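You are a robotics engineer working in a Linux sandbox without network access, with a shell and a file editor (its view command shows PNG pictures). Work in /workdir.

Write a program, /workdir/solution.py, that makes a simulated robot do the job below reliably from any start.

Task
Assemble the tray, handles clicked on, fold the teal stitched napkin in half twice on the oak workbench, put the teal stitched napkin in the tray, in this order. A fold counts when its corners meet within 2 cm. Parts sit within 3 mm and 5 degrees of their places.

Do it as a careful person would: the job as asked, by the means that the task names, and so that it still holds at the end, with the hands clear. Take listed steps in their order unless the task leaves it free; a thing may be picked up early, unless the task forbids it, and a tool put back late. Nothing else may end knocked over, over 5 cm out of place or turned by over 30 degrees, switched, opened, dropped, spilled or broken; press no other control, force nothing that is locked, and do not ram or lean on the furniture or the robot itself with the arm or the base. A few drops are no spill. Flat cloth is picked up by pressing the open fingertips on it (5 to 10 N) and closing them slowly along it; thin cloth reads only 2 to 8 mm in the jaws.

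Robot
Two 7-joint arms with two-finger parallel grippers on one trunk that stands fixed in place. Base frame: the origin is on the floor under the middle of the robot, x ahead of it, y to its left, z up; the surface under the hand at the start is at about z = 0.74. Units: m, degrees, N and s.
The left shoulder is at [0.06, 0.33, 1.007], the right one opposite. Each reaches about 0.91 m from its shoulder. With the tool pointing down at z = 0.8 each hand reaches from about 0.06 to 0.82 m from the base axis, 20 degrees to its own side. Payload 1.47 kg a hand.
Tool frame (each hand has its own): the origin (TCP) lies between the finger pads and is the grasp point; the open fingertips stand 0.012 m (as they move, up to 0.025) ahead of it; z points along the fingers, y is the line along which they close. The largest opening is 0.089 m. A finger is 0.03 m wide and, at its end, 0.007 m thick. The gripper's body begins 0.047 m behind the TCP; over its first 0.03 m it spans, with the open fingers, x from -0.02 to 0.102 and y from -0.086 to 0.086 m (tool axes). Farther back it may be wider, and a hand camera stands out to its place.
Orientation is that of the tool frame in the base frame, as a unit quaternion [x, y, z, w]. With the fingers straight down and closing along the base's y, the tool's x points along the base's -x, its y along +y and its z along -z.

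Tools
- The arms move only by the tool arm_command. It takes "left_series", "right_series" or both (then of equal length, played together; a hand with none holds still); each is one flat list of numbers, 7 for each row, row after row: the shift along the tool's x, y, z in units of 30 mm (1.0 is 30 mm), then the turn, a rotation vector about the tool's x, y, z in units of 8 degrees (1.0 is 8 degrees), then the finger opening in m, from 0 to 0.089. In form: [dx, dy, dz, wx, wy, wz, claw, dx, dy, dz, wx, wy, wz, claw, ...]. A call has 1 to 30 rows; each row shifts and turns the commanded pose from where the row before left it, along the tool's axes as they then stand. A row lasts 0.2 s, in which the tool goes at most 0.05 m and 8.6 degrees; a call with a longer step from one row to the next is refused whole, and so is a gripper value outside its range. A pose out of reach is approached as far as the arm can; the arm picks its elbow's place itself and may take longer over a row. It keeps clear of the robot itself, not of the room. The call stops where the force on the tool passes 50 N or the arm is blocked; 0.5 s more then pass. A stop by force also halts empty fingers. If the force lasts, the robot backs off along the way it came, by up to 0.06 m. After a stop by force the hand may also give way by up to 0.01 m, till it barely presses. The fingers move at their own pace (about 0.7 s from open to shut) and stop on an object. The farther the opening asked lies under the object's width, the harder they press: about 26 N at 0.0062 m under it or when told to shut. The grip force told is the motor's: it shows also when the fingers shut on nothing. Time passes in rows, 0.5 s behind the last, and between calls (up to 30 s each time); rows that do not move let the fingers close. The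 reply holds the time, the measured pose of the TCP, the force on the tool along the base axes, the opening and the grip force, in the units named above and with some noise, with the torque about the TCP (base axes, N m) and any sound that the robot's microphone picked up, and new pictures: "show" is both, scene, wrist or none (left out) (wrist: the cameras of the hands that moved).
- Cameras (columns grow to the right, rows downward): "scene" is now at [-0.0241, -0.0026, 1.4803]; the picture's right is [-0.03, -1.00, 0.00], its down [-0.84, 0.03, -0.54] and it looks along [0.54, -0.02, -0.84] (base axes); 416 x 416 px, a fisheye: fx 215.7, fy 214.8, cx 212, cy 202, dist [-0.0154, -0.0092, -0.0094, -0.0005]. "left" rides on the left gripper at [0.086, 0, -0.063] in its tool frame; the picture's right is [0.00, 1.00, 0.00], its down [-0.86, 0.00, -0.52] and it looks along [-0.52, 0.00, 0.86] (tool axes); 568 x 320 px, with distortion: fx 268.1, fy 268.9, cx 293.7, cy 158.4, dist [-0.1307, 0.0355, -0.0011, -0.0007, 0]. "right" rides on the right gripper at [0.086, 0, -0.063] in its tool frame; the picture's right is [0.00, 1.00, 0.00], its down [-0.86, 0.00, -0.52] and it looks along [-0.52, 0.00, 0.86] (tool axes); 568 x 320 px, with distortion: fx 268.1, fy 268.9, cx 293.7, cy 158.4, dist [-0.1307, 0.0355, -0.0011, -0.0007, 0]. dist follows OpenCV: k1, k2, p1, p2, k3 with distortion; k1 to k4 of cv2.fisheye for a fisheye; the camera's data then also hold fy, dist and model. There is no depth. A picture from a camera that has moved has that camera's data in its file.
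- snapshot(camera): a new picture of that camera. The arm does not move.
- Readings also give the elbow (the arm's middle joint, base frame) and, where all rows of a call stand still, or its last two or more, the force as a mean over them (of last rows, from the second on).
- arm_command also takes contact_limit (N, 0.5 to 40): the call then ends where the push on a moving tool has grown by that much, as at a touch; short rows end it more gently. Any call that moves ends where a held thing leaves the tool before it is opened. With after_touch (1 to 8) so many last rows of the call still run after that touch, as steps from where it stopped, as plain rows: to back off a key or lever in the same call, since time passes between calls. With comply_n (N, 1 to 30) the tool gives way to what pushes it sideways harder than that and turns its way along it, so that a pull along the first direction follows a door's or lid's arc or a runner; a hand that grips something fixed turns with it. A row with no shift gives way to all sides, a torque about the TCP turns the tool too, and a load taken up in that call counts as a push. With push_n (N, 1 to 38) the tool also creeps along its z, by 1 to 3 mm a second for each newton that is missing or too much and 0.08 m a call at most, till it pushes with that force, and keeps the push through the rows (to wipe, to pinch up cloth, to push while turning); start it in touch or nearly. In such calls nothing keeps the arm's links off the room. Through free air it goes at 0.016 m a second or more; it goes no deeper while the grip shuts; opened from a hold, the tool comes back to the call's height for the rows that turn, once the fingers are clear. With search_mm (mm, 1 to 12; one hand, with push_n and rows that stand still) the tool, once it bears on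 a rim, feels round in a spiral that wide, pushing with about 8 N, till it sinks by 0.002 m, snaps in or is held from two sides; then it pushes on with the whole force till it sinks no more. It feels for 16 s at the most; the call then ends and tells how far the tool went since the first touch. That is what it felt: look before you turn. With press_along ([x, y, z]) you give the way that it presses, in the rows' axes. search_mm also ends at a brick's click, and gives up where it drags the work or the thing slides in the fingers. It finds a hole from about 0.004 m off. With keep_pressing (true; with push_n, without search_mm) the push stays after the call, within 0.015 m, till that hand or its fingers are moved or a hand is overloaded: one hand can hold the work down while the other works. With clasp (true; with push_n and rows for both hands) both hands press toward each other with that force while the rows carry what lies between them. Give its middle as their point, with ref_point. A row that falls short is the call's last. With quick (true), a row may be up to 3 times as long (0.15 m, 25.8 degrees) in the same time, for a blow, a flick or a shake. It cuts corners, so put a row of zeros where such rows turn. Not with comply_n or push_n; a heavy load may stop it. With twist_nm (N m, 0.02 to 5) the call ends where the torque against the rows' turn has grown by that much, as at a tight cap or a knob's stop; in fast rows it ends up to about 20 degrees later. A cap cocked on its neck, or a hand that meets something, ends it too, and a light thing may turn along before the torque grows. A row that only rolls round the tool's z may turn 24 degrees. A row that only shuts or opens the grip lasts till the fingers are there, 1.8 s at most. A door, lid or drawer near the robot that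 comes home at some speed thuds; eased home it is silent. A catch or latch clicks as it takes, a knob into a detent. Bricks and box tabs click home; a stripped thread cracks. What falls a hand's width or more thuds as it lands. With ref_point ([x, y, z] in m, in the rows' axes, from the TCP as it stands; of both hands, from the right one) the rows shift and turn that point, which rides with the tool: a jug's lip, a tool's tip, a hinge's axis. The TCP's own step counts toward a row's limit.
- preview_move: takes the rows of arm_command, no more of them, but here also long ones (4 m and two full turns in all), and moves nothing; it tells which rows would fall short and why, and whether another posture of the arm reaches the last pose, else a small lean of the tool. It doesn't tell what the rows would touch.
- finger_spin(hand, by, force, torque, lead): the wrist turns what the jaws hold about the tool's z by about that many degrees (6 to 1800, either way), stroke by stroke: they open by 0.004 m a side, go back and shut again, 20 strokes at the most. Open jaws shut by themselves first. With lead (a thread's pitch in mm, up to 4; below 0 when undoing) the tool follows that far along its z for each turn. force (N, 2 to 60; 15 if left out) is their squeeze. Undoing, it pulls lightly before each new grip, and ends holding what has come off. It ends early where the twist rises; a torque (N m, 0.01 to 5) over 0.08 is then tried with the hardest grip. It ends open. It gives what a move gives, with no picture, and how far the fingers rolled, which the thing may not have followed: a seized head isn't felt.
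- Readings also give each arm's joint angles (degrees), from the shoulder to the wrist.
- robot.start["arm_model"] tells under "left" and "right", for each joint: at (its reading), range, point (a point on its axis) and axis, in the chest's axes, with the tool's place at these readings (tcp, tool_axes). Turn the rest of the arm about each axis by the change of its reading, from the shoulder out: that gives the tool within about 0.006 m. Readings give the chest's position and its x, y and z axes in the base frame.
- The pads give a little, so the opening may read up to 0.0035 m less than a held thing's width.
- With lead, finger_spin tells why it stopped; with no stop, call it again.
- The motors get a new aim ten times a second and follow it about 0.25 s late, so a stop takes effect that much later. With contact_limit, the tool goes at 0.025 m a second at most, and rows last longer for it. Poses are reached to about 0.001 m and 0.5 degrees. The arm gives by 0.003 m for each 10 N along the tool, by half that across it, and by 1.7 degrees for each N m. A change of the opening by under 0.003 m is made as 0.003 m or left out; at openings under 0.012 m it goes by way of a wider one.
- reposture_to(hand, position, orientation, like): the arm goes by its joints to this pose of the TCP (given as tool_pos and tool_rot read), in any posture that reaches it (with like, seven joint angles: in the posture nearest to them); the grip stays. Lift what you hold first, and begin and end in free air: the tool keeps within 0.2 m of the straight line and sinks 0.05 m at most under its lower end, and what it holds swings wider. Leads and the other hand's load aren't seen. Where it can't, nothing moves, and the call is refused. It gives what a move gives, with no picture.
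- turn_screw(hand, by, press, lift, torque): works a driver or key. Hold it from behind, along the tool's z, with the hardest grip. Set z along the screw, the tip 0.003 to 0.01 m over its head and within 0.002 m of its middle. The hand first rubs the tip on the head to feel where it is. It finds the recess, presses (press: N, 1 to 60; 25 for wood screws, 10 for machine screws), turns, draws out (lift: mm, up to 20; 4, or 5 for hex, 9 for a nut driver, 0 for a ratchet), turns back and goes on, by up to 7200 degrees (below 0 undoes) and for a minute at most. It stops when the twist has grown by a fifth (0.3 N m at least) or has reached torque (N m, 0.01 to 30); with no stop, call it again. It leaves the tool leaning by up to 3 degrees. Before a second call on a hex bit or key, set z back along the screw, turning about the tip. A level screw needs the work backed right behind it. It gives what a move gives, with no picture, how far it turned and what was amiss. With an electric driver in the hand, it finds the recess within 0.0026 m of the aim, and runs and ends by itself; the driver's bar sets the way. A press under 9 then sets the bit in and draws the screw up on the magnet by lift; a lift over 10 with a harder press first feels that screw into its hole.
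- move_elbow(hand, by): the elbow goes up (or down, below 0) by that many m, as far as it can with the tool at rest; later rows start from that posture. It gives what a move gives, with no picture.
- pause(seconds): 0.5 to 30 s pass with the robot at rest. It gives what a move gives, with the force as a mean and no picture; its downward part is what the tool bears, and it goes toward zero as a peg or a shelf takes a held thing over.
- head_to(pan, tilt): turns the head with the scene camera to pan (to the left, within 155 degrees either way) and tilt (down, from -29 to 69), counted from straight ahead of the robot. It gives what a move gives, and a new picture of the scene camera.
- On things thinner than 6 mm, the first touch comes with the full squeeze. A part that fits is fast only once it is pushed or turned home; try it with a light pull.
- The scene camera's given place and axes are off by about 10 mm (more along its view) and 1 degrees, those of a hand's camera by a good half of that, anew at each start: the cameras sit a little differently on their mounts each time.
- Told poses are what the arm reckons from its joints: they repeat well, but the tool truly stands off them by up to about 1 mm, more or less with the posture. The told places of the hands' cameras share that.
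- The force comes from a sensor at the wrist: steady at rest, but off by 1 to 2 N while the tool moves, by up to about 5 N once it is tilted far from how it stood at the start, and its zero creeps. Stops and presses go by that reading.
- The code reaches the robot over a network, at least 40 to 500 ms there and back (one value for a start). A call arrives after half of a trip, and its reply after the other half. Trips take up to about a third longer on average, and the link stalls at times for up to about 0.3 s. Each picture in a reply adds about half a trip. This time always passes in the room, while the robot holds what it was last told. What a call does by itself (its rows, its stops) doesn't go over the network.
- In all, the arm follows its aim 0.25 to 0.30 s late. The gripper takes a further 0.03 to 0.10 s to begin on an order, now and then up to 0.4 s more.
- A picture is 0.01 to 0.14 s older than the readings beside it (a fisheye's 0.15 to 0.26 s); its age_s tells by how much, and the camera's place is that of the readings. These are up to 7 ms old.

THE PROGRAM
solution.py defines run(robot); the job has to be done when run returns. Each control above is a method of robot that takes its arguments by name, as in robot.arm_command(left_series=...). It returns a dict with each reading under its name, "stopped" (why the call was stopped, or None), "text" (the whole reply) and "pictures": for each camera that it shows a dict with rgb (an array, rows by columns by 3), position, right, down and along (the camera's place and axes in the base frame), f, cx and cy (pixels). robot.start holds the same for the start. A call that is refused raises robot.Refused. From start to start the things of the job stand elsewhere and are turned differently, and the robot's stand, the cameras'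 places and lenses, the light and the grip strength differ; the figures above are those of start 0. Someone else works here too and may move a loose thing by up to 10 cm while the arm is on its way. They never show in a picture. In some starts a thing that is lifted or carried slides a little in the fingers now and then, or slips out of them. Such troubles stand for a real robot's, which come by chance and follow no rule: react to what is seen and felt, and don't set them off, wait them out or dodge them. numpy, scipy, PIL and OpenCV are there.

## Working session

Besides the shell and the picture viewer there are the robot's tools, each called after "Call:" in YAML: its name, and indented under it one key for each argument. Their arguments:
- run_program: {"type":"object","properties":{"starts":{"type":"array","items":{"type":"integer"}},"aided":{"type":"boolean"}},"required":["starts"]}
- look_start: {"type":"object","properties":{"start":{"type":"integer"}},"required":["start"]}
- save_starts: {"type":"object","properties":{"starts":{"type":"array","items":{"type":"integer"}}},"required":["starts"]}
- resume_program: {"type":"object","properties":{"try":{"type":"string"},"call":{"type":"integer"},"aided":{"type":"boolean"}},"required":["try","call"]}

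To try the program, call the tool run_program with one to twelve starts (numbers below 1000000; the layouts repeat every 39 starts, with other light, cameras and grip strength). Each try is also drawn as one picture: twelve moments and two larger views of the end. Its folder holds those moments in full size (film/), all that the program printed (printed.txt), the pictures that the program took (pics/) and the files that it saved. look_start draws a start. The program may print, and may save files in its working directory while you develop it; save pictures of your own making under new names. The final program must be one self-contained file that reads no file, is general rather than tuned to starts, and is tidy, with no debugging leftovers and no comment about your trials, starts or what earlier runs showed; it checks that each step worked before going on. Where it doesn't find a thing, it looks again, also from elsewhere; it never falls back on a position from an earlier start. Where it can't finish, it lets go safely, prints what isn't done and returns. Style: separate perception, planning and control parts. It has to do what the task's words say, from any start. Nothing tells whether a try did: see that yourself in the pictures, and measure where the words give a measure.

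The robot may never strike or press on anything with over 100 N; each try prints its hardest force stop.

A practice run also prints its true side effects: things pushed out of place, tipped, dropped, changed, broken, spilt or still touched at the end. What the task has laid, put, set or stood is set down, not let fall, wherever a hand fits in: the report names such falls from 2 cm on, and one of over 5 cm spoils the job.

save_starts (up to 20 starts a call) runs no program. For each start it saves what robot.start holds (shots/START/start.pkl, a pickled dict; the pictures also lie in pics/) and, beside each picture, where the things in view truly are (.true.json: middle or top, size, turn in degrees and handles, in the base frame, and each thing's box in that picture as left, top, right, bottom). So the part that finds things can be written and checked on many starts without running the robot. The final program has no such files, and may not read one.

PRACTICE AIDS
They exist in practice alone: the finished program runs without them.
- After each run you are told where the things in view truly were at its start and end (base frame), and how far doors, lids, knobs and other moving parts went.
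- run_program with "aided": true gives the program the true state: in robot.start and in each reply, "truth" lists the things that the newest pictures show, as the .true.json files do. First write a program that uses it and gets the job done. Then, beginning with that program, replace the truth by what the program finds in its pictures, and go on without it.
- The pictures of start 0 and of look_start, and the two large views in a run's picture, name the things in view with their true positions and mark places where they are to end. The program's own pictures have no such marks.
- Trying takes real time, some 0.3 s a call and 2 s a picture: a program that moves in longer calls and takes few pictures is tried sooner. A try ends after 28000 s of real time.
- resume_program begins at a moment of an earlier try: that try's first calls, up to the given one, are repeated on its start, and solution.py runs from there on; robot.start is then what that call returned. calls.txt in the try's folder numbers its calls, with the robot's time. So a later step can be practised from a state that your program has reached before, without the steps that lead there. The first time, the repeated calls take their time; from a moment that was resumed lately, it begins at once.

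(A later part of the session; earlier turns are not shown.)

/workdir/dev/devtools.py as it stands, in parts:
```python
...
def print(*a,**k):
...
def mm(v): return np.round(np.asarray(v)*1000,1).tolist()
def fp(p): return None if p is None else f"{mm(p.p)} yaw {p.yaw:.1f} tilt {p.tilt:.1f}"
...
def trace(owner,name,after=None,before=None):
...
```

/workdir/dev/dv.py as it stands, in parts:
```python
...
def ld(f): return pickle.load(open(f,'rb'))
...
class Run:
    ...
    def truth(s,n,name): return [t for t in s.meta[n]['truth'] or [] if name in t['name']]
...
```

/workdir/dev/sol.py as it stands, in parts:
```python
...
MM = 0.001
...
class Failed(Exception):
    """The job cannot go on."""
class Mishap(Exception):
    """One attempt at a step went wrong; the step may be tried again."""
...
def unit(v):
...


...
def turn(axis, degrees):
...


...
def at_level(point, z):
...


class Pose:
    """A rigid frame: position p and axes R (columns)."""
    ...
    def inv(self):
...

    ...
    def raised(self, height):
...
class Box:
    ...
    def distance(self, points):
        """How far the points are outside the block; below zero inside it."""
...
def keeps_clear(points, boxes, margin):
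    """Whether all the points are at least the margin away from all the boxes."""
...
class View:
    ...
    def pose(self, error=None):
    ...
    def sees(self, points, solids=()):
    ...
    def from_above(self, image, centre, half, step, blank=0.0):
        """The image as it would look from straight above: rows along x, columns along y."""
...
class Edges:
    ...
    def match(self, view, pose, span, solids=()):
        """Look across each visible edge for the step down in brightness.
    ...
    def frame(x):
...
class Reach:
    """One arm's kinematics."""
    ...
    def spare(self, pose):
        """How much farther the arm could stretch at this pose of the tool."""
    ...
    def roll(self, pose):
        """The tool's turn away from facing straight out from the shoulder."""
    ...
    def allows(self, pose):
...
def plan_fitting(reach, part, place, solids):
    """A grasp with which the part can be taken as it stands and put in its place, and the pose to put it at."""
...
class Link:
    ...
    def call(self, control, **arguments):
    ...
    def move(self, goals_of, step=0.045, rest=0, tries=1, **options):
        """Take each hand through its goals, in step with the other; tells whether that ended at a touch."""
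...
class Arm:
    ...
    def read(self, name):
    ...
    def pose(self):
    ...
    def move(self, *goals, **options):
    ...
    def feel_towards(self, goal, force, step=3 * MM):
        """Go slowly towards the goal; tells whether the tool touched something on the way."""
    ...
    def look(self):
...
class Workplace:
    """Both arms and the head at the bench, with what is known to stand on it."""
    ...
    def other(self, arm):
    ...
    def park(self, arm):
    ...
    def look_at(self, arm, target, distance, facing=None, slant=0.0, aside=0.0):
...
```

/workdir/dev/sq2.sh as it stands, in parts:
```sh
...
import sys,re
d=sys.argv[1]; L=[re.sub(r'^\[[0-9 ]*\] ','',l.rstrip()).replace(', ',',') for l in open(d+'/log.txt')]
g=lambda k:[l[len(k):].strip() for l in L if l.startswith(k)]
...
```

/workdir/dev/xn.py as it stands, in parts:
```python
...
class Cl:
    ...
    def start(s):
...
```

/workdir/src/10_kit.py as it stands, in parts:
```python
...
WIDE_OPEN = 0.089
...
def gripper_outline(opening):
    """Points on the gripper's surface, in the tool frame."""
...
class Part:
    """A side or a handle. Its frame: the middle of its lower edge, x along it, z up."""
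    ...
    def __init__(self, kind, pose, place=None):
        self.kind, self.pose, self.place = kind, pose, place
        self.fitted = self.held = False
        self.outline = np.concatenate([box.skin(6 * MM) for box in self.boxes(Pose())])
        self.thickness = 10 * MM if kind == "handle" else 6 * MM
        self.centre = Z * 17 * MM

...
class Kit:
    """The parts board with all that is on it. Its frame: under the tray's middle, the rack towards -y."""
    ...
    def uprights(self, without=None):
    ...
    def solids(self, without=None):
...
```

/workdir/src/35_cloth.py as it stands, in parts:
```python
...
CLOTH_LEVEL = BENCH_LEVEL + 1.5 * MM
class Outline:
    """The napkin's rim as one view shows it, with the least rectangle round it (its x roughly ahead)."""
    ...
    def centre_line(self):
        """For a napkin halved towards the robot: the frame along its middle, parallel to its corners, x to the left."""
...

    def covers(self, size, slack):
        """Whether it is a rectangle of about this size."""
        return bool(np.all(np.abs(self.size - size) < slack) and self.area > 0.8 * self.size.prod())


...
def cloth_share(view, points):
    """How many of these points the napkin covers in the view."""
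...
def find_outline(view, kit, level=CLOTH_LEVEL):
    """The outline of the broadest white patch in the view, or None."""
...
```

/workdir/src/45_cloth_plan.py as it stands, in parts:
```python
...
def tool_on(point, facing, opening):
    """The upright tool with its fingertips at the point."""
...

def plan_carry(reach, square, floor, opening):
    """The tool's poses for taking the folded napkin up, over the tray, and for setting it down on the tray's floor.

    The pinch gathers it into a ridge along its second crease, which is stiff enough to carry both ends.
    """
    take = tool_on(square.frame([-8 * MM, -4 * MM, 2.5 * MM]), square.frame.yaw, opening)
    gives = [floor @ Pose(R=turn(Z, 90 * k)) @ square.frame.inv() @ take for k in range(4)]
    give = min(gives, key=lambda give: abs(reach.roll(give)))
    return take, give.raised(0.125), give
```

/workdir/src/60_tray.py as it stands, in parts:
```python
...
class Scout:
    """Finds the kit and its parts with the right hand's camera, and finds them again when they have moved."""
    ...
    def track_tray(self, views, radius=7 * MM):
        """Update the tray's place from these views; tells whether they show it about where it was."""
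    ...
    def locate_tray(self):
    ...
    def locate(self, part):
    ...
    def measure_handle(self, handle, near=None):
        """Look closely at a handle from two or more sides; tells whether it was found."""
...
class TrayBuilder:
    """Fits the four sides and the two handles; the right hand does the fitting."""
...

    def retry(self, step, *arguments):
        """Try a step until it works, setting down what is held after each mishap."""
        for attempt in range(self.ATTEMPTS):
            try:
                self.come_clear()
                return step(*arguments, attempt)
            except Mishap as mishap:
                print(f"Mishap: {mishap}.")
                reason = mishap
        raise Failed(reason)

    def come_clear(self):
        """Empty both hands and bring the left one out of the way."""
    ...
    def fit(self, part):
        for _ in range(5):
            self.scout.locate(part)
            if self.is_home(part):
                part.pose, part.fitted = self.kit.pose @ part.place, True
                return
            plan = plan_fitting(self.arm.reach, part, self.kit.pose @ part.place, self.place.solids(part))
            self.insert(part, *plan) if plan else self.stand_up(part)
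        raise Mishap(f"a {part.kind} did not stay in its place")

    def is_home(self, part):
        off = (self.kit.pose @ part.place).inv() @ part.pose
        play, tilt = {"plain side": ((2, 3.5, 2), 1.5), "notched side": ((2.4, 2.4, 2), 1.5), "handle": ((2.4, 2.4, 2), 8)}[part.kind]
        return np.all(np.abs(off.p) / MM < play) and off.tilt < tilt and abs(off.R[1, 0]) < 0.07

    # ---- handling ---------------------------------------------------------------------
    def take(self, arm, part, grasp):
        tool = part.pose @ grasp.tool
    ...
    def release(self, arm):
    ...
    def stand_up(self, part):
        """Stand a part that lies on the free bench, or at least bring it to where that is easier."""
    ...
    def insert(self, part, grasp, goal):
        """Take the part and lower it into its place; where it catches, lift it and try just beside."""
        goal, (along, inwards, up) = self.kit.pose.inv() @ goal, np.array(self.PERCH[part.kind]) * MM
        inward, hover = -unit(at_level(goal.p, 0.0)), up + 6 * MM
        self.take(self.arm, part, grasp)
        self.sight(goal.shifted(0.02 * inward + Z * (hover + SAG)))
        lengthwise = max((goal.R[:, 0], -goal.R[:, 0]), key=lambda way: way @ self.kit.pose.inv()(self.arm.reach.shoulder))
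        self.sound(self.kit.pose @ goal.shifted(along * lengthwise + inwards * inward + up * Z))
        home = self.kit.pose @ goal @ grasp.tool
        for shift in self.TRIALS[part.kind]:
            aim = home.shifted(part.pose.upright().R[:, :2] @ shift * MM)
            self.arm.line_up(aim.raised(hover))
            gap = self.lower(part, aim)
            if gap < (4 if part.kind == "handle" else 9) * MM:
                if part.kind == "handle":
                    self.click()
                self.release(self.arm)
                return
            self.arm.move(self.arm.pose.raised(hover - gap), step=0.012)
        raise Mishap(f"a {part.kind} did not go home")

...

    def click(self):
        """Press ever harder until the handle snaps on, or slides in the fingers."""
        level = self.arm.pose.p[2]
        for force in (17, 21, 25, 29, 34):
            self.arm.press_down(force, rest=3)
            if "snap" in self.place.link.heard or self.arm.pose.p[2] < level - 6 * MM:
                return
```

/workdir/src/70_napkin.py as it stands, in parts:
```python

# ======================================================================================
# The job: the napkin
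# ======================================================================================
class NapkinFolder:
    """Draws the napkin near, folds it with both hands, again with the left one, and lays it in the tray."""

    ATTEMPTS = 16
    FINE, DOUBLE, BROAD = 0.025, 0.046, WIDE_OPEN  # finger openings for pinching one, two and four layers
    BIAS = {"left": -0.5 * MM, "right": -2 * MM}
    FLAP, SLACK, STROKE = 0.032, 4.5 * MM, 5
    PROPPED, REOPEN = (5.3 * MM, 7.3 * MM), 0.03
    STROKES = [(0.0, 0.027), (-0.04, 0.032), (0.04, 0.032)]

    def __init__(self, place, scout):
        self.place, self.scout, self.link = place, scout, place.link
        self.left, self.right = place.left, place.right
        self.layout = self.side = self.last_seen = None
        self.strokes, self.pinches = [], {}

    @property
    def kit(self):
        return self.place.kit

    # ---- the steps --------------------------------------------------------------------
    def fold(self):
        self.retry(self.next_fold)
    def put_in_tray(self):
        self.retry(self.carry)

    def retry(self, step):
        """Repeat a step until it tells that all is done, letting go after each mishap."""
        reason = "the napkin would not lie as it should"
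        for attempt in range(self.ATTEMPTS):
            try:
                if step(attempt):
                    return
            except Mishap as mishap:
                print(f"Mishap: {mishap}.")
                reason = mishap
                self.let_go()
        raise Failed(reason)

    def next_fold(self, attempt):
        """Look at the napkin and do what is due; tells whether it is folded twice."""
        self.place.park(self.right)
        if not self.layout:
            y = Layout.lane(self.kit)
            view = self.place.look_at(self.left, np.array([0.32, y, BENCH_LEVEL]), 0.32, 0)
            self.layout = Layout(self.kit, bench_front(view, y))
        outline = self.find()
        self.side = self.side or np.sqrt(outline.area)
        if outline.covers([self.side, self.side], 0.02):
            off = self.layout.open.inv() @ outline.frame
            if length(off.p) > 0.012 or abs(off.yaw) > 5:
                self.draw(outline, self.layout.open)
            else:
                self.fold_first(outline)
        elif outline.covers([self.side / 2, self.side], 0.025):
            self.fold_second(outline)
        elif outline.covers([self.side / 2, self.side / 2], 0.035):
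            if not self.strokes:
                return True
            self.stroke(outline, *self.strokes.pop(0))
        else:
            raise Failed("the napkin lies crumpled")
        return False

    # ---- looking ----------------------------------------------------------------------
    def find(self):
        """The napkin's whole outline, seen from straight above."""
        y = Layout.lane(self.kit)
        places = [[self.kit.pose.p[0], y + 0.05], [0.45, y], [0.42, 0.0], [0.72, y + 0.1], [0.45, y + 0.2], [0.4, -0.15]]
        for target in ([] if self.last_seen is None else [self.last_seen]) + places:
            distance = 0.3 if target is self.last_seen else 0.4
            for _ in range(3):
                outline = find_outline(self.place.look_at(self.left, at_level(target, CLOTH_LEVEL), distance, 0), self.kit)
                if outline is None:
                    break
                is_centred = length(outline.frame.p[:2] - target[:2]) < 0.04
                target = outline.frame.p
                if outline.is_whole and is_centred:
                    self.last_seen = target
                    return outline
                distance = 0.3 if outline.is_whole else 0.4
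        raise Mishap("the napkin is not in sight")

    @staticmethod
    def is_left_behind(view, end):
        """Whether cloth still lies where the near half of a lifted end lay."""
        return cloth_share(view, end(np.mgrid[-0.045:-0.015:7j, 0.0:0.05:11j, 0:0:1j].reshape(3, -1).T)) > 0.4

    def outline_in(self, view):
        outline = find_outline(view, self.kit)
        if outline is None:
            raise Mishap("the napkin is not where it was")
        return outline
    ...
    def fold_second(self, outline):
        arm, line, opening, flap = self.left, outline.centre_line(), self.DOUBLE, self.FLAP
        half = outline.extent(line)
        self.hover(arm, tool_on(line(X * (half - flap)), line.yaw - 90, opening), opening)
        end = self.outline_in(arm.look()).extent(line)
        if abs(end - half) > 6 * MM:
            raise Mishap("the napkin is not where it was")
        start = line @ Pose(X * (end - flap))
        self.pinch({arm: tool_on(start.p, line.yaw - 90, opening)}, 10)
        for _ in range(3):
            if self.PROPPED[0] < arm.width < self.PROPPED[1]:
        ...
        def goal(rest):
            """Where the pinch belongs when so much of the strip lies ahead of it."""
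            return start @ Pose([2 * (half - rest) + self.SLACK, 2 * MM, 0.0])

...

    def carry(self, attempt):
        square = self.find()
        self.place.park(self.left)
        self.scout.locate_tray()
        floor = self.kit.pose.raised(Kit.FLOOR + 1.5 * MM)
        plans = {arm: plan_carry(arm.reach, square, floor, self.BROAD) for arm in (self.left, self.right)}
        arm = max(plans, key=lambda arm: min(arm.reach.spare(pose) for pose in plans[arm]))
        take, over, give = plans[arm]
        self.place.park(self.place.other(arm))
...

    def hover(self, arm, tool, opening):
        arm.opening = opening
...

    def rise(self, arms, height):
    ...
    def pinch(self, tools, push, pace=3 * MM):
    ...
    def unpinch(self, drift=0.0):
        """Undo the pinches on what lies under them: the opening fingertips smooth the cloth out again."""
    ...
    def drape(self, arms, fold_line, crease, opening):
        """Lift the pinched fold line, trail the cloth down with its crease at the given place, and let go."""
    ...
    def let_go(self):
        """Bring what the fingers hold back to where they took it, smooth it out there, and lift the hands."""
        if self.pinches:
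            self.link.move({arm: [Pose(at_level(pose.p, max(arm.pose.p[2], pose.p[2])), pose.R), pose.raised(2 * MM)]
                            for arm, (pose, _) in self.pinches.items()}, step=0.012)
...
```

```bash
cd /workdir && python3 - <<'E'
import re
def sub(f,a,b,n=1):
    s=open(f).read(); assert s.count(a)>=1,(f,a); open(f,'w').write(s.replace(a,b) if n==0 else s.replace(a,b,n))
f='src/10_kit.py'
sub(f,"        self.fitted = self.held = False\n","        self.fitted = self.held = self.clicked = False\n")
f='src/60_tray.py'
sub(f,'''            self.scout.locate(part)
            if self.is_home(part):
                part.pose, part.fitted = self.kit.pose @ part.place, True
                return
            plan = plan_fitting(self.arm.reach, part, self.kit.pose @ part.place, self.place.solids(part))
            self.insert(part, *plan) if plan else self.stand_up(part)
''','''            self.scout.locate(part)
            is_home = self.is_home(part)
            if part.clicked or is_home and part.kind != "handle":
                part.pose, part.fitted = self.kit.pose @ part.place, True
                return
            plan = plan_fitting(self.arm.reach, part, self.kit.pose @ part.place, self.place.solids(part))
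            if not plan:
                self.stand_up(part)
            elif is_home:
                self.take(self.arm, part, plan[0])
                self.click(part)
                self.release(self.arm)
            else:
                self.insert(part, *plan)
''')
sub(f,"                    self.click()\n","                    self.click(part)\n")
sub(f,'''    def click(self):
''','''    def click(self, handle):
''')
sub(f,'''            if "snap" in self.place.link.heard or self.arm.pose.p[2] < level - 6 * MM:
''','''            handle.clicked = "snap" in self.place.link.heard
            if handle.clicked or self.arm.pose.p[2] < level - 6 * MM:
''')
sub(f,'''    def retry(self, step, *arguments):
        """Try a step until it works, setting down what is held after each mishap."""
        for attempt in range(self.ATTEMPTS):
            try:
                self.come_clear()
                return step(*arguments, attempt)
''','''    def inspect(self):
        self.scout.locate_tray()
        for handle in self.kit.handles:
            if not (self.scout.measure_handle(handle) and self.is_home(handle)):
                raise Failed("a handle is not in its place")

    def retry(self, step):
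        """Try a step until it works, setting down what is held after each mishap."""
        for attempt in range(self.ATTEMPTS):
            try:
                self.come_clear()
                return step(attempt)
''')
f='src/70_napkin.py'
sub(f,'''    ATTEMPTS = 16
    FINE, DOUBLE, BROAD = 0.025, 0.046, WIDE_OPEN  # finger openings for pinching one, two and four layers
    BIAS = {"left": -0.5 * MM, "right": -2 * MM}
    FLAP, SLACK, STROKE = 0.032, 4.5 * MM, 5
    PROPPED, REOPEN = (5.3 * MM, 7.3 * MM), 0.03
    STROKES = [(0.0, 0.027), (-0.04, 0.032), (0.04, 0.032)]
''','''    ATTEMPTS = 20
    FINE = 0.025  # the finger opening for pinching one layer
    BIAS = {"left": -0.5 * MM, "right": -2 * MM}
    # For pinching the end of two layers, in turn: the opening, the way in from the end, and the length the hem takes up.
    END_PINCHES = [(0.052, 0.034, 4.5 * MM), (0.04, 0.03, 9 * MM), (0.06, 0.038, 9 * MM)]
    # Jaws that stop between these widths are propped apart by a crumple, and the lower layer is loose.
    PROPPED, REOPEN = (5.3 * MM, 7.3 * MM), 0.018
    STROKE = 5
    STROKES = [(0.0, 0.027), (-0.04, 0.032), (0.04, 0.032)]
''')
sub(f,"        self.strokes, self.pinches = [], {}\n","        self.strokes, self.pinches, self.end_pinches = [], {}, itertools.cycle(self.END_PINCHES)\n")
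sub(f,"        self.retry(self.carry)\n","        self.retry(self.next_carry)\n")
sub(f,"        for attempt in range(self.ATTEMPTS):\n            try:\n                if step(attempt):","        for _ in range(self.ATTEMPTS):\n            try:\n                if step():")
sub(f,"    def next_fold(self, attempt):","    def next_fold(self):")
sub(f,'''        return False

    # ---- looking''','''        return False

    def next_carry(self):
        """Take the folded napkin to the tray, unless it lies there; tells whether it does."""
        self.place.park(self.left)
        self.scout.locate_tray()
        view = self.place.look_at(self.right, self.kit.pose(Z * Kit.FLOOR), 0.26)
        outline = find_outline(view, self.kit, self.kit.level + Kit.FLOOR + 3 * MM)
        if outline and np.abs(self.kit.pose.inv()(outline.frame.p)[:2]).max() < 0.1:
            if not self.is_quartered(outline) or np.abs(self.kit.pose.inv()(outline.edge)[:, :2]).max() > Kit.WALL_AT + 5 * MM:
                raise Failed("the napkin does not lie flat in the tray")
            return True
        self.place.park(self.right)
        square = self.find()
        if not self.is_quartered(square):
            raise Failed("the napkin has come unfolded")
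        self.carry(square)
        return False

    # ---- looking''')
sub(f,"        elif outline.covers([self.side / 2, self.side / 2], 0.035):\n","        elif self.is_quartered(outline):\n")
sub(f,'''    @staticmethod
    def is_left_behind''','''    def is_quartered(self, outline):
        return outline.covers([self.side / 2, self.side / 2], 0.035)

    @staticmethod
    def is_left_behind''')
sub(f,".reshape(3, -1).T)) > 0.4",".reshape(3, -1).T)) > 0.15")
sub(f,"        arm, line, opening, flap = self.left, outline.centre_line(), self.DOUBLE, self.FLAP\n","        arm, line, (opening, flap, slack) = self.left, outline.centre_line(), next(self.end_pinches)\n")
sub(f,"2 * (half - rest) + self.SLACK","2 * (half - rest) + slack")
s=open(f).read()
a=s.index("    def carry(self, attempt):"); b=s.index("    def hover(self")
s=s[:a]+'''    def carry(self, square):
        plans = {arm: plan_carry(arm.reach, square, self.kit) for arm in (self.left, self.right)}
        arm = max(plans, key=lambda arm: min(arm.reach.spare(pose) for pose in plans[arm]))
        take, over, give = plans[arm]
        self.place.park(self.place.other(arm))
        self.hover(arm, take, WIDE_OPEN)
        if not square.is_shown_by(arm.look()):
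            raise Mishap("the napkin is not where it was")
        self.pinch({arm: take}, 6, 4 * MM)
        if arm.width < 2 * MM:
            raise Mishap("the hand got no hold of the napkin")
        give, believed = give.raised(arm.pose.p[2] - take.p[2]), self.kit.pose
        arm.move(Pose(at_level(arm.pose.p, over.p[2]), arm.pose.R), over, step=0.02, rest=3)
        self.scout.track_tray([arm.look()])
        give = self.kit.pose @ believed.inv() @ give
        arm.move(give.raised(0.06), step=0.012)
        if arm.feel_towards(give.raised(5 * MM), 5, 5 * MM) and arm.pose.p[2] > give.p[2] + 0.015:
            arm.move(over, step=0.012)
            raise Mishap("the hand met something on the way into the tray")
        self.unpinch()
        self.rise([arm], 0.06)

'''+s[b:]
s=s.replace('''        if self.pinches:
            self.link.move({arm: [Pose(at_level(pose.p, max(arm.pose.p[2], pose.p[2])), pose.R), pose.raised(2 * MM)]''','''        if self.pinches:
            self.link.move({arm: [Pose(at_level(pose.p, max(arm.pose.p[2], pose.p[2])), pose.R), pose.raised(2 * MM)]''')
open(f,'w').write(s)
f='src/35_cloth.py'
sub(f,'''    def covers(self, size, slack):''','''    def is_shown_by(self, view):
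        """Whether another view, as far as it sees the rim, shows the napkin just inside it and none just outside."""
        outward = unit(at_level(self.frame.p, 0.0) * 0 + (self.edge - self.frame.p) * [1, 1, 0]) * 0.012
        inner, outer = (points[view.sees(points)] for points in (self.edge - outward, self.edge + outward))
        return min(len(inner), len(outer)) > 10 and cloth_share(view, inner) > 0.7 and cloth_share(view, outer) < 0.3

    def covers(self, size, slack):'''.replace("at_level(self.frame.p, 0.0) * 0 + ",""))
f='src/45_cloth_plan.py'
s=open(f).read()
a=s.index("def plan_carry(")
s=s[:a]+'''def plan_carry(reach, square, kit):
    """The tool's poses for taking the folded napkin up, over the tray, and for setting it down on the tray's floor.

    The pinch gathers it into a ridge along its second crease, which is stiff enough to carry both ends.
    """
    take = tool_on(square.frame([-8 * MM, -4 * MM, 2.5 * MM]), square.frame.yaw, WIDE_OPEN)
    floor = kit.pose.raised(Kit.FLOOR + 1.5 * MM)
    gives = [floor @ Pose(R=turn(Z, 90 * k)) @ square.frame.inv() @ take for k in range(4)]
    give = min(gives, key=lambda give: abs(reach.roll(give))
               + 60 * (not keeps_clear(give(gripper_outline(WIDE_OPEN)), kit.uprights(), 4 * MM)))
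    return take, give.raised(0.145), give
'''
open(f,'w').write(s)
open('src/90_run.py','w').write('''

# ======================================================================================
# The job as a whole
# ======================================================================================
def run(robot):
    place = Workplace(robot)
    scout = Scout(place)
    tray, napkin = TrayBuilder(place, scout), NapkinFolder(place, scout)
    steps = [("looking over the bench", tray.survey), ("fitting the tray's sides", tray.fit_sides),
             ("clicking the handles on", tray.fit_handles), ("folding the napkin twice", napkin.fold),
             ("putting the napkin in the tray", napkin.put_in_tray), ("checking the tray", tray.inspect)]
    try:
        while steps:
            steps[0][1]()
            steps.pop(0)
        print("Done: the tray is assembled and the folded napkin lies in it.")
    except (Failed, Mishap) as reason:
        print(f"Stopped: {reason}. Not done: {', '.join(name for name, _ in steps)}.")
    for wind_down in (napkin.let_go, tray.come_clear, lambda: place.park(place.right)):
        try:
            wind_down()
        except Mishap as mishap:
            print(f"While letting go: {mishap}.")
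''')
E
cat > dev/x_f.py <<'E'
def imm(v): return np.round(np.asarray(v)*1000).astype(int).tolist()
def spread(C): return round(1000*max(np.linalg.norm(a-b) for a in C for b in C))
_N={'I':None,'ims':[],'p':''}
def corners(link):
    if 'truth' not in link.readings: _N['top']=0; _N['t']={'centre':np.zeros(3)}; return np.zeros((4,3))
    link.call('snapshot',camera='scene')
    ts=truth('teal')
    if not ts: link.call('head_to',pan=10,tilt=55); ts=truth('teal')
    if not ts: _N['top']=0; return np.zeros((4,3))
    t=_N['t']=ts[0]; C=np.array(t['own_corners']); _N['top']=round((t['top_z']-0.74)*1000)
    if _N['I'] is None:
        o=np.argsort(-C[:,0]); fl,fr=sorted(o[:2],key=lambda i:-C[i,1]); nl,nr=sorted(o[2:],key=lambda i:-C[i,1]); _N['I']=[fl,nl,fr,nr]
    return C[_N['I']]
def _watch():
    F=NapkinFolder; pinch,drape,carry,f2,st=F.pinch,F.drape,F.carry,F.fold_second,F.stroke
    def state(s):
        C=corners(s.link); return f"{spread(C)} {imm(C-C[2:].mean(0))} z{_N['top']}"
    def pinch2(s,tools,*a,**k):
        if _N['I'] is None: corners(s.link)
        pinch(s,tools,*a,**k); _N['p']=f"w {[mm(a.width) for a in tools]}"
    def drape2(s,arms,*a):
        drape(s,arms,*a); C=corners(s.link); print('RESULT1',[imm(C[i]-C[j])[:2] for i,j in((0,1),(2,3))],_N['p'])
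    def st2(s,o,*a):
        st(s,o,*a)
        if not s.strokes: print('RESULT2',state(s))
    def carry2(s,a):
        carry(s,a); print('RESULT3',state(s),'at',imm(s.kit.pose.inv()(_N['t']['centre'])[:2]),_N['p'])
    F.pinch,F.drape,F.carry,F.stroke=pinch2,drape2,carry2,st2
    fo=find_outline; lb=F.is_left_behind
    def lb2(s,view,end):
        sh=cloth_share(view, end(np.mgrid[-0.045:-0.015:7j, 0.0:0.05:11j, 0:0:1j].reshape(3, -1).T))
        print('PINCH',f"{s.left.width*1000:.1f}/{sh:.2f}")
        return lb(view,end)
    F.is_left_behind=lb2; wf=F.work_fingers
    def wf2(s,arms,ops,**k):
        wf(s,arms,ops,**k)
        if k.get('push_n')==10 and ops[-1]==0: print('PINCH',f"w{s.left.width*1000:.1f}")
    F.work_fingers=wf2
    def fo2(view,kit,*a):
        o=fo(view,kit,*a)
        if o and o.is_whole and view.opening>0.08:
            print('O',imm(o.frame.p[:2]),round(o.frame.yaw,1),imm(o.size),round(o.area/o.size.prod(),2))
            if o.size.min()<0.2:
                im=cv2.resize(view.from_above(view.rgb[...,1],o.frame.p+Y*0.05*(o.size.max()>0.2),0.09,MM)[0][::-1,::-1],(120,120),interpolation=cv2.INTER_AREA); _N['ims'].append(cv2.cvtColor(np.clip(im*230/np.percentile(im,95),0,255).astype(np.uint8),cv2.COLOR_GRAY2BGR))
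                cv2.imwrite('seq1.png',np.hstack(_N['ims'][-10:]))
        return o
    globals()['find_outline']=fo2
    sb=Outline.is_shown_by
    def sb2(o,view):
        outward = unit((o.edge - o.frame.p) * [1, 1, 0]) * 0.012
        inner, outer = (points[view.sees(points)] for points in (o.edge - outward, o.edge + outward))
        print('SHOWN',len(inner),len(outer),round(cloth_share(view,inner),2),round(cloth_share(view,outer),2)); return sb(o,view)
    Outline.is_shown_by=sb2
    trace(None,'plan_carry',lambda r,reach,sq,kit:f"give {fp(r[2])} roll {reach.roll(r[2]):.0f} spare {[round(reach.spare(p)*1000) for p in r]} clear {1000*min(b.distance(r[2](gripper_outline(WIDE_OPEN))).min() for b in kit.uprights()):.1f}")
_watch(); TrayBuilder.ATTEMPTS=6
E
dev/build.sh dev dev/x_f.py && python3 - <<'E'
import sys; sys.path.insert(0,'/workdir/dev')
exec(open('/workdir/dev/dv.py').read())
st=ld('/workdir/shots/0/start.pkl')
for T in ((0.588,-0.175),(0.588,-0.025),(0.638,0.025),(0.688,-0.175),(0.688,-0.075),(0.688,0.025)):
    kit=Kit(Pose([*T,0.74]))
    for s in kit.sides: s.pose=kit.pose@s.place
    kit.handles=[Part('handle',kit.pose@seat) for seat in Kit.SEATS]
    sq=Outline.__new__(Outline); sq.frame=Pose([T[0]-0.385+0.125,T[1]+0.253-0.06,CLOTH_LEVEL])
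    for h in('left','right'):
        R=Reach(st,h); r=plan_carry(R,sq,kit)
        print(T,h,round(r[2].yaw),round(R.roll(r[2])),[round(R.spare(p)*1000) for p in r],[R.allows(p) for p in r],round(1000*min(b.distance(r[2](gripper_outline(WIDE_OPEN))).min() for b in kit.uprights()),1))
E
```

```text
(0.588, -0.175) left 0 44 [315, -21, -3] [True, False, False] 5.5
(0.588, -0.175) right 0 -16 [293, 158, 183] [True, True, True] 5.5
(0.588, -0.025) left 0 35 [416, 71, 92] [True, True, True] 5.5
(0.588, -0.025) right 0 -30 [166, 101, 123] [True, True, True] 5.5
(0.638, 0.025) left 0 28 [393, 55, 76] [True, True, True] 5.5
(0.638, 0.025) right 0 -32 [98, 35, 55] [True, True, True] 5.5
(0.688, -0.175) left 0 39 [245, -94, -78] [True, False, False] 5.5
(0.688, -0.175) right 0 -14 [226, 65, 86] [True, True, True] 5.5
(0.688, -0.075) left 0 33 [304, -36, -19] [True, False, False] 5.5
(0.688, -0.075) right 0 -22 [153, 36, 55] [True, True, True] 5.5
(0.688, 0.025) left 0 26 [346, 12, 31] [True, True, True] 5.5
(0.688, 0.025) right 0 -30 [72, -7, 12] [True, False, True] 5.5
```

Call:
run_program:
  starts: [1,26,30,9,3,12,22,24,17,35]
  aided: true

```text
start 1: the program ran to its end; ended at 638 s after 343 calls; force stops 0; side effects: none; picture: runs/057_start1/film.png
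truly, at the start (base frame, m): notched tray side middle [0.588, -0.17, 0.767], turned 0.0 degrees; plain tray side middle [0.588, -0.216, 0.763], turned 0.0 degrees; notched tray side middle [0.588, -0.262, 0.767], turned 0.0 degrees; plain tray side middle [0.588, -0.308, 0.763], turned 0.0 degrees; brass handle middle [0.636, -0.119, 0.758], turned -125.0 degrees; brass handle middle [0.58, -0.384, 0.75], turned 47.0 degrees; teal stitched napkin middle [0.62, 0.289, 0.741], its own corners [[0.699, 0.128, 0.741], [0.779, 0.359, 0.742], [0.547, 0.443, 0.741], [0.467, 0.212, 0.743]], 100% lying open; oak workbench top [0.598, -0.34, 0.74], turned -90.0 degrees; tray top [0.588, -0.025, 0.754], turned -90.0 degrees; napkin tray middle [0.588, -0.025, 0.75], turned -90.0 degrees
truly, at the end (base frame, m): notched tray side middle [0.59, 0.062, 0.771], turned 0.0 degrees; plain tray side middle [0.673, -0.021, 0.767], turned 90.0 degrees; notched tray side middle [0.59, -0.104, 0.771], turned 0.0 degrees; plain tray side middle [0.507, -0.021, 0.767], turned 90.0 degrees; teal stitched napkin middle [0.592, -0.019, 0.758], its own corners [[0.537, -0.082, 0.755], [0.531, -0.072, 0.761], [0.531, -0.079, 0.759], [0.533, -0.076, 0.758]], 26% lying open; oak workbench top [0.598, -0.34, 0.74], turned -90.0 degrees; tray top [0.59, -0.022, 0.754], turned -90.0 degrees; tray parts board middle [0.589, -0.157, 0.751], turned -90.0 degrees

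start 26: the program ran to its end; ended at 285 s after 142 calls; force stops 0; side effects: none; picture: runs/057_start26/film.png
truly, at the start (base frame, m): notched tray side middle [0.688, -0.12, 0.767], turned 0.0 degrees; plain tray side middle [0.688, -0.166, 0.763], turned 0.0 degrees; notched tray side middle [0.688, -0.212, 0.767], turned 0.0 degrees; plain tray side middle [0.688, -0.258, 0.763], turned 0.0 degrees; brass handle middle [0.76, -0.419, 0.744], turned 0.0 degrees; brass handle middle [0.618, -0.29, 0.75], turned -179.0 degrees; teal stitched napkin middle [0.702, 0.335, 0.741], its own corners [[0.848, 0.231, 0.741], [0.809, 0.472, 0.742], [0.565, 0.435, 0.741], [0.603, 0.194, 0.743]], 100% lying open; oak workbench top [0.698, -0.29, 0.74], turned -90.0 degrees; tray top [0.688, 0.025, 0.754], turned -90.0 degrees; napkin tray middle [0.688, 0.025, 0.75], turned -90.0 degrees
truly, at the end (base frame, m): notched tray side middle [0.69, 0.11, 0.771], turned 0.0 degrees; plain tray side middle [0.773, 0.027, 0.767], turned 90.0 degrees; notched tray side middle [0.686, -0.096, 0.756], turned -1.0 degrees; plain tray side middle [0.606, 0.027, 0.767], turned 90.0 degrees; teal stitched napkin middle [0.702, 0.335, 0.741], its own corners [[0.848, 0.231, 0.741], [0.809, 0.472, 0.742], [0.565, 0.435, 0.741], [0.603, 0.194, 0.743]], 100% lying open; oak workbench top [0.698, -0.29, 0.74], turned -90.0 degrees; tray top [0.689, 0.026, 0.754], turned -90.0 degrees

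start 30: the program ran to its end; ended at 821 s after 466 calls; force stops 0; side effects: none; picture: runs/057_start30/film.png
truly, at the start (base frame, m): notched tray side middle [0.588, -0.17, 0.767], turned 0.0 degrees; plain tray side middle [0.588, -0.216, 0.763], turned 0.0 degrees; notched tray side middle [0.588, -0.262, 0.767], turned 0.0 degrees; plain tray side middle [0.588, -0.308, 0.763], turned 0.0 degrees; brass handle middle [0.655, -0.389, 0.75], turned -174.0 degrees; brass handle middle [0.554, -0.129, 0.757], turned 118.0 degrees; teal stitched napkin middle [0.611, 0.319, 0.741], its own corners [[0.754, 0.211, 0.741], [0.722, 0.453, 0.742], [0.476, 0.423, 0.741], [0.509, 0.181, 0.743]], 100% lying open; oak workbench top [0.598, -0.34, 0.74], turned -90.0 degrees; tray top [0.588, -0.025, 0.754], turned -90.0 degrees; napkin tray middle [0.588, -0.025, 0.75], turned -90.0 degrees; tray parts board middle [0.588, -0.16, 0.751], turned -90.0 degrees
truly, at the end (base frame, m): notched tray side middle [0.588, 0.059, 0.771], turned 0.0 degrees; plain tray side middle [0.672, -0.023, 0.767], turned 90.0 degrees; notched tray side middle [0.589, -0.107, 0.771], turned 0.0 degrees; plain tray side middle [0.505, -0.024, 0.767], turned 90.0 degrees; teal stitched napkin middle [0.591, -0.026, 0.759], its own corners [[0.533, -0.083, 0.755], [0.529, -0.079, 0.763], [0.533, -0.087, 0.76], [0.531, -0.08, 0.758]], 26% lying open; oak workbench top [0.598, -0.34, 0.74], turned -90.0 degrees; tray top [0.588, -0.024, 0.754], turned -90.0 degrees; tray parts board middle [0.588, -0.159, 0.751], turned -90.0 degrees

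start 9: the program ran to its end; ended at 813 s after 439 calls; force stops 0; side effects: none; picture: runs/057_start9/film.png
truly, at the start (base frame, m): notched tray side middle [0.638, -0.17, 0.767], turned 0.0 degrees; plain tray side middle [0.638, -0.216, 0.763], turned 0.0 degrees; notched tray side middle [0.638, -0.262, 0.767], turned 0.0 degrees; plain tray side middle [0.638, -0.308, 0.763], turned 0.0 degrees; brass handle middle [0.679, -0.122, 0.758], turned -66.0 degrees; brass handle middle [0.636, -0.13, 0.756], turned -69.0 degrees; teal stitched napkin middle [0.619, 0.284, 0.741], its own corners [[0.781, 0.207, 0.741], [0.7, 0.438, 0.742], [0.466, 0.359, 0.741], [0.547, 0.128, 0.743]], 100% lying open; oak workbench top [0.648, -0.34, 0.74], turned -90.0 degrees; tray top [0.638, -0.025, 0.754], turned -90.0 degrees; napkin tray middle [0.638, -0.025, 0.75], turned -90.0 degrees; tray parts board middle [0.638, -0.16, 0.751], turned -90.0 degrees
truly, at the end (base frame, m): notched tray side middle [0.645, 0.059, 0.771], turned 0.0 degrees; plain tray side middle [0.728, -0.025, 0.767], turned 90.0 degrees; notched tray side middle [0.644, -0.108, 0.771], turned 0.0 degrees; plain tray side middle [0.561, -0.024, 0.767], turned 90.0 degrees; teal stitched napkin middle [0.648, -0.027, 0.758], its own corners [[0.594, -0.087, 0.755], [0.588, -0.079, 0.761], [0.592, -0.093, 0.757], [0.588, -0.081, 0.758]], 27% lying open; oak workbench top [0.648, -0.34, 0.74], turned -90.0 degrees; tray top [0.644, -0.024, 0.754], turned -90.0 degrees

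start 3: the program ran to its end; ended at 618 s after 345 calls; force stops 0; side effects: none; picture: runs/057_start3/film.png
truly, at the start (base frame, m): notched tray side middle [0.688, -0.22, 0.767], turned 0.0 degrees; plain tray side middle [0.688, -0.266, 0.763], turned 0.0 degrees; notched tray side middle [0.688, -0.312, 0.767], turned 0.0 degrees; plain tray side middle [0.688, -0.358, 0.763], turned 0.0 degrees; brass handle middle [0.72, -0.547, 0.744], turned -5.0 degrees; teal stitched napkin middle [0.707, 0.209, 0.741], its own corners [[0.837, 0.085, 0.741], [0.833, 0.329, 0.742], [0.586, 0.328, 0.741], [0.59, 0.084, 0.743]], 100% lying open; oak workbench top [0.698, -0.39, 0.74], turned -90.0 degrees; tray top [0.688, -0.075, 0.754], turned -90.0 degrees; napkin tray middle [0.688, -0.075, 0.75], turned -90.0 degrees
truly, at the end (base frame, m): plain tray side middle [0.773, -0.075, 0.767], turned 90.0 degrees; notched tray side middle [0.69, -0.158, 0.771], turned 0.0 degrees; plain tray side middle [0.606, -0.075, 0.767], turned 90.0 degrees; teal stitched napkin middle [0.694, -0.075, 0.758], its own corners [[0.638, -0.136, 0.755], [0.634, -0.128, 0.763], [0.636, -0.137, 0.761], [0.634, -0.13, 0.758]], 27% lying open; oak workbench top [0.698, -0.39, 0.74], turned -90.0 degrees; tray top [0.689, -0.074, 0.754], turned -90.0 degrees; tray parts board middle [0.689, -0.208, 0.751], turned -90.0 degrees

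start 12: the program ran to its end; ended at 632 s after 346 calls; force stops 0; side effects: none; picture: runs/057_start12/film.png
truly, at the start (base frame, m): notched tray side middle [0.688, -0.27, 0.767], turned 0.0 degrees; plain tray side middle [0.688, -0.316, 0.763], turned 0.0 degrees; notched tray side middle [0.688, -0.362, 0.767], turned 0.0 degrees; plain tray side middle [0.688, -0.408, 0.763], turned 0.0 degrees; brass handle middle [0.745, -0.5, 0.75], turned -105.0 degrees; brass handle middle [0.567, -0.49, 0.748], turned 24.0 degrees; teal stitched napkin middle [0.642, 0.208, 0.741], its own corners [[0.715, 0.045, 0.741], [0.803, 0.273, 0.742], [0.574, 0.364, 0.741], [0.486, 0.137, 0.743]], 100% lying open; oak workbench top [0.698, -0.44, 0.74], turned -90.0 degrees; tray top [0.688, -0.125, 0.754], turned -90.0 degrees
truly, at the end (base frame, m): notched tray side middle [0.69, -0.041, 0.771], turned 0.0 degrees; plain tray side middle [0.773, -0.125, 0.767], turned 90.0 degrees; notched tray side middle [0.69, -0.208, 0.771], turned 0.0 degrees; plain tray side middle [0.606, -0.125, 0.767], turned 90.0 degrees; teal stitched napkin middle [0.692, -0.126, 0.758], its own corners [[0.637, -0.186, 0.756], [0.634, -0.18, 0.764], [0.633, -0.188, 0.759], [0.632, -0.18, 0.757]], 27% lying open; oak workbench top [0.698, -0.44, 0.74], turned -90.0 degrees; tray top [0.689, -0.124, 0.754], turned -90.0 degrees; tray parts board middle [0.689, -0.26, 0.751], turned -90.0 degrees

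start 22: the program ran to its end; ended at 755 s after 397 calls; force stops 0; side effects: none; picture: runs/057_start22/film.png
truly, at the start (base frame, m): notched tray side middle [0.588, -0.32, 0.767], turned 0.0 degrees; plain tray side middle [0.588, -0.366, 0.763], turned 0.0 degrees; notched tray side middle [0.588, -0.412, 0.767], turned 0.0 degrees; plain tray side middle [0.588, -0.458, 0.763], turned 0.0 degrees; brass handle middle [0.666, -0.487, 0.75], turned -1.0 degrees; brass handle middle [0.491, -0.508, 0.75], turned -82.0 degrees; teal stitched napkin middle [0.551, 0.112, 0.741], its own corners [[0.685, -0.008, 0.741], [0.673, 0.236, 0.742], [0.426, 0.227, 0.741], [0.438, -0.017, 0.743]], 100% lying open; oak workbench top [0.598, -0.49, 0.74], turned -90.0 degrees; tray top [0.588, -0.175, 0.754], turned -90.0 degrees; napkin tray middle [0.588, -0.175, 0.75], turned -90.0 degrees; tray parts board middle [0.588, -0.31, 0.751], turned -90.0 degrees
truly, at the end (base frame, m): notched tray side middle [0.59, -0.09, 0.771], turned 0.0 degrees; plain tray side middle [0.673, -0.173, 0.767], turned 90.0 degrees; notched tray side middle [0.59, -0.257, 0.771], turned 0.0 degrees; plain tray side middle [0.506, -0.173, 0.767], turned 90.0 degrees; brass handle middle [0.59, -0.257, 0.792], turned 0.0 degrees; teal stitched napkin middle [0.593, -0.175, 0.758], its own corners [[0.537, -0.234, 0.755], [0.532, -0.227, 0.761], [0.538, -0.243, 0.755], [0.529, -0.226, 0.757]], 28% lying open; oak workbench top [0.598, -0.49, 0.74], turned -90.0 degrees; tray top [0.589, -0.174, 0.754], turned -90.0 degrees; tray parts board middle [0.588, -0.31, 0.751], turned -90.0 degrees; reel stand leaflet middle [0.856, 0.63, 1.133], turned -90.0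 degrees; napkin tray middle [0.589, -0.174, 0.75], turned -90.0 degrees; sample book leaflet middle [0.856, 0.63, 0.833], turned -90.0 degrees

start 24: the program ran to its end; ended at 651 s after 337 calls; force stops 0; side effects: none; picture: runs/057_start24/film.png
truly, at the start (base frame, m): notched tray side middle [0.688, -0.12, 0.767], turned 0.0 degrees; plain tray side middle [0.688, -0.166, 0.763], turned 0.0 degrees; notched tray side middle [0.688, -0.212, 0.767], turned 0.0 degrees; plain tray side middle [0.688, -0.258, 0.763], turned 0.0 degrees; brass handle middle [0.737, -0.443, 0.744], turned -126.0 degrees; brass handle middle [0.594, -0.145, 0.75], turned -5.0 degrees; teal stitched napkin middle [0.624, 0.328, 0.741], its own corners [[0.778, 0.239, 0.741], [0.718, 0.475, 0.742], [0.478, 0.415, 0.741], [0.539, 0.179, 0.743]], 100% lying open; oak workbench top [0.698, -0.29, 0.74], turned -90.0 degrees; tray top [0.688, 0.025, 0.754], turned -90.0 degrees; napkin tray middle [0.688, 0.025, 0.75], turned -90.0 degrees
truly, at the end (base frame, m): notched tray side middle [0.69, 0.108, 0.771], turned 0.0 degrees; plain tray side middle [0.773, 0.025, 0.767], turned 90.0 degrees; notched tray side middle [0.69, -0.058, 0.771], turned 0.0 degrees; plain tray side middle [0.606, 0.025, 0.767], turned 90.0 degrees; brass handle middle [0.69, -0.058, 0.792], turned 180.0 degrees; brass handle middle [0.69, 0.108, 0.792], turned 180.0 degrees; teal stitched napkin middle [0.693, 0.023, 0.758], its own corners [[0.638, -0.039, 0.755], [0.634, -0.031, 0.761], [0.634, -0.036, 0.759], [0.634, -0.033, 0.758]], 26% lying open; oak workbench top [0.698, -0.29, 0.74], turned -90.0 degrees; tray top [0.689, 0.025, 0.754], turned -90.0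 degrees

start 17: the program ran to its end; ended at 740 s after 416 calls; force stops 0; side effects: none; picture: runs/057_start17/film.png
truly, at the start (base frame, m): notched tray side middle [0.638, -0.12, 0.767], turned 0.0 degrees; plain tray side middle [0.638, -0.166, 0.763], turned 0.0 degrees; notched tray side middle [0.638, -0.212, 0.767], turned 0.0 degrees; plain tray side middle [0.638, -0.258, 0.763], turned 0.0 degrees; brass handle middle [0.724, -0.347, 0.75], turned -95.0 degrees; brass handle middle [0.549, -0.373, 0.748], turned -100.0 degrees; teal stitched napkin middle [0.645, 0.323, 0.741], its own corners [[0.758, 0.183, 0.741], [0.786, 0.426, 0.742], [0.54, 0.457, 0.741], [0.513, 0.214, 0.743]], 100% lying open; oak workbench top [0.648, -0.29, 0.74], turned -90.0 degrees; tray top [0.638, 0.025, 0.754], turned -90.0 degrees; napkin tray middle [0.638, 0.025, 0.75], turned -90.0 degrees
truly, at the end (base frame, m): notched tray side middle [0.64, 0.111, 0.771], turned 0.0 degrees; plain tray side middle [0.723, 0.028, 0.767], turned 90.0 degrees; notched tray side middle [0.64, -0.056, 0.771], turned 0.0 degrees; plain tray side middle [0.556, 0.028, 0.767], turned 90.0 degrees; brass handle middle [0.64, 0.111, 0.792], turned 180.0 degrees; brass handle middle [0.64, -0.056, 0.792], turned 180.0 degrees; teal stitched napkin middle [0.642, 0.026, 0.758], its own corners [[0.588, -0.036, 0.755], [0.581, -0.026, 0.764], [0.584, -0.037, 0.759], [0.583, -0.03, 0.758]], 26% lying open; oak workbench top [0.648, -0.29, 0.74], turned -90.0 degrees; tray top [0.64, 0.027, 0.754], turned -90.0 degrees

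start 35: the program ran to its end; ended at 493 s after 337 calls; force stops 0; side effects: none; picture: runs/057_start35/film.png
truly, at the start (base frame, m): notched tray side middle [0.638, -0.17, 0.767], turned 0.0 degrees; plain tray side middle [0.638, -0.216, 0.763], turned 0.0 degrees; notched tray side middle [0.638, -0.262, 0.767], turned 0.0 degrees; plain tray side middle [0.638, -0.308, 0.763], turned 0.0 degrees; brass handle middle [0.697, -0.397, 0.75], turned -126.0 degrees; brass handle middle [0.633, -0.136, 0.755], turned 35.0 degrees; teal stitched napkin middle [0.573, 0.249, 0.741], its own corners [[0.683, 0.108, 0.741], [0.715, 0.35, 0.742], [0.471, 0.385, 0.741], [0.439, 0.143, 0.743]], 100% lying open; oak workbench top [0.648, -0.34, 0.74], turned -90.0 degrees; tray top [0.638, -0.025, 0.754], turned -90.0 degrees; napkin tray middle [0.638, -0.025, 0.75], turned -90.0 degrees
truly, at the end (base frame, m): notched tray side middle [0.626, -0.17, 0.767], turned 2.0 degrees; plain tray side middle [0.704, -0.021, 0.767], turned 92.0 degrees; notched tray side middle [0.629, -0.262, 0.767], turned 2.0 degrees; plain tray side middle [0.592, -0.024, 0.757], turned 102.0 degrees; brass handle middle [0.422, -0.06, 0.758], turned 180.0 degrees; teal stitched napkin middle [0.573, 0.249, 0.741], its own corners [[0.683, 0.108, 0.741], [0.715, 0.35, 0.742], [0.471, 0.385, 0.741], [0.439, 0.143, 0.743]], 100% lying open; oak workbench top [0.648, -0.34, 0.74], turned -90.0 degrees; tray top [0.62, -0.025, 0.754], turned -88.0 degrees
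```

```bash
cd /workdir && cat > dev/fin.sh <<'E'
#!/bin/bash
# fin.sh NNN : one block per start of a full run
for d in /workdir/runs/$1_start*; do python3 - $d <<'P'
import sys,re
d=sys.argv[1]; R=[l.rstrip() for l in open(d+'/log.txt')]
out=[]
for l in R:
    m=re.match(r'\[(\d+) \d+\] (.*)',l)
    if not m: continue
    n,t=m.groups(); t=t.replace(', ',',')
    if t.startswith(('Mishap','Stopped','CRASH','While')): out.append(f"[{n}]"+t.replace('Mishap: ','')[:80])
    elif t.startswith('ODD') and 'snap' not in t: out.append(f"[{n}]"+t[4:40])
    elif t.startswith('PINCH'): out.append(t[6:])
    elif t.startswith('RESULT2'): out.append('B'+t.split()[1])
    elif t.startswith('RESULT3'): out.append('T'+t[8:])
    elif t.startswith('Done'): out.append('DONE')
    elif t.startswith('< find_side'): out.append(f"[{n}]fs"+t[18:22])
print(d.split('start')[1]+':',' '.join(out))
P
done
E
chmod +x dev/fin.sh; dev/fin.sh 057; grep -h -E "SHOWN" runs/057_*/log.txt; for s in 1 30 9 3 12 22 24 17; do grep -A14 SHOWN runs/057_start$s/log.txt | grep -m1 fit_tray; done
```

```text
1: w4.1 3.2/0.00 B12 T13 [[-4,7,5],[-4,0,3],[2,-3,-1],[-2,3,2]] z31 at [1,1] w [8.1] [342]Stopped: a handle is not in its place. Not done: checking the tray.
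12: [173]the fingers met something on the way to a handle. [180]the fingers met something on the way to a handle. w4.5 2.6/0.00 B9 T10 [[-1,3,8],[-2,-5,3],[2,-3,0],[-3,3,1]] z30 at [3,-1] w [6.7] [345]Stopped: a handle is not in its place. Not done: checking the tray.
17: [218]a handle did not go home. w4.3 2.5/0.00 B10 T15 [[-4,7,8],[-1,-4,3],[3,-3,-1],[-2,3,2]] z34 at [2,-2] w [7.9] [415]Stopped: a handle is not in its place. Not done: checking the tray.
22: [174]the fingers missed a handle. [200]a handle slipped out of the fingers. [223]a handle slipped out of the fingers. w4.4 2.3/0.00 B20 T19 [[-1,3,5],[5,-13,-1],[4,-4,-1],[-4,4,1]] z33 at [2,-1] w [7.1] [396]Stopped: a handle is not in its place. Not done: checking the tray.
24: w4.9 2.3/0.00 B7 T11 [[-2,5,5],[-2,0,3],[2,-3,-1],[-2,3,2]] z32 at [3,-3] w [7.2] [336]Stopped: a handle is not in its place. Not done: checking the tray.
26: [101]a notched side slipped out of the fingers. [115]fs0.41 [121]fs0.32 [125]there is no room to get at a notched side. [129]there is no room to get at a notched side. [133]there is no room to get at a notched side. [137]there is no room to get at a notched side. [141]there is no room to get at a notched side. [141]Stopped: there is no room to get at a notched side. Not done: fitting the tray's
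3: w6.5 w4.7 3.2/0.05 B8 T12 [[-2,5,7],[0,-4,5],[2,-3,-1],[-2,3,2]] z33 at [3,-1] w [5.5] DONE
30: w4.6 2.4/0.00 B10 T10 [[-3,3,7],[1,-5,4],[1,-2,-1],[-1,2,2]] z35 at [1,-2] w [5.3] DONE
35: [182]a plain side did not stay in its place. [211]a plain side slipped out of the fingers. [229]fs0.48 [235]fs0.50 [240]the fingers missed a plain side. [273]fs0.48 [279]fs0.49 [284]the fingers missed a plain side. [298]fs0.48 [306]fs0.50 [311]the fingers missed a plain side. [325]fs0.48 [331]fs0.49 [336]the fingers missed a plain side. [336]Stopped: the fingers missed a plain side. Not done: fitting the tray's sides,cli
9: w4.4 2.4/0.00 B14 T15 [[-3,5,5],[1,-9,1],[3,-3,-1],[-3,3,2]] z33 at [4,-3] w [4.0] [438]Stopped: a handle is not in its place. Not done: checking the tray.
[315 578] SHOWN 422 360 1.0 0.0
[318 573] SHOWN 450 386 1.0 0.02
[384 680] SHOWN 431 373 1.0 0.02
[369 696] SHOWN 434 367 1.0 0.0
[309 585] SHOWN 430 396 1.0 0.02
[313 560] SHOWN 436 388 1.0 0.01
[434 758] SHOWN 430 305 1.0 0.0
[407 758] SHOWN 457 400 1.0 0.0
[320 600] < fit_tray share 0.79 d [0.2, 0.0, 0.0] -0.07 err [0.7, 2.5, -0.2] true yaw -90.0 tilt 0 (0.0s)
[439 781] < fit_tray share 0.76 d [0.4, 0.4, -0.1] 0.19 err [2.3, 0.3, 0.1] true yaw -90.0 tilt 0 (0.4s)
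[412 773] < fit_tray share 0.73 d [0.2, 0.5, 0.1] -0.30 err [0.4, 0.2, -0.1] true yaw -90.0 tilt 0 (0.5s)
[318 580] < fit_tray share 0.77 d [0.3, 0.3, 0.0] -0.10 err [1.5, -0.0, 0.0] true yaw -90.0 tilt 0 (0.4s)
[323 597] < fit_tray share 0.80 d [0.9, 0.3, 0.1] 0.11 err [0.3, -1.2, 0.5] true yaw -90.0 tilt 0 (0.0s)
[374 717] < fit_tray share 0.80 d [0.7, 0.0, -0.0] 0.02 err [1.5, -0.2, -0.3] true yaw -90.0 tilt 0 (0.0s)
[314 608] < fit_tray share 0.76 d [1.2, 1.5, 0.2] 0.05 err [1.1, 0.7, 0.0] true yaw -90.0 tilt 0 (0.4s)
[389 698] < fit_tray share 0.79 d [1.0, 1.0, 0.1] 0.02 err [0.1, 1.0, 0.1] true yaw -90.0 tilt 0 (0.1s)
```

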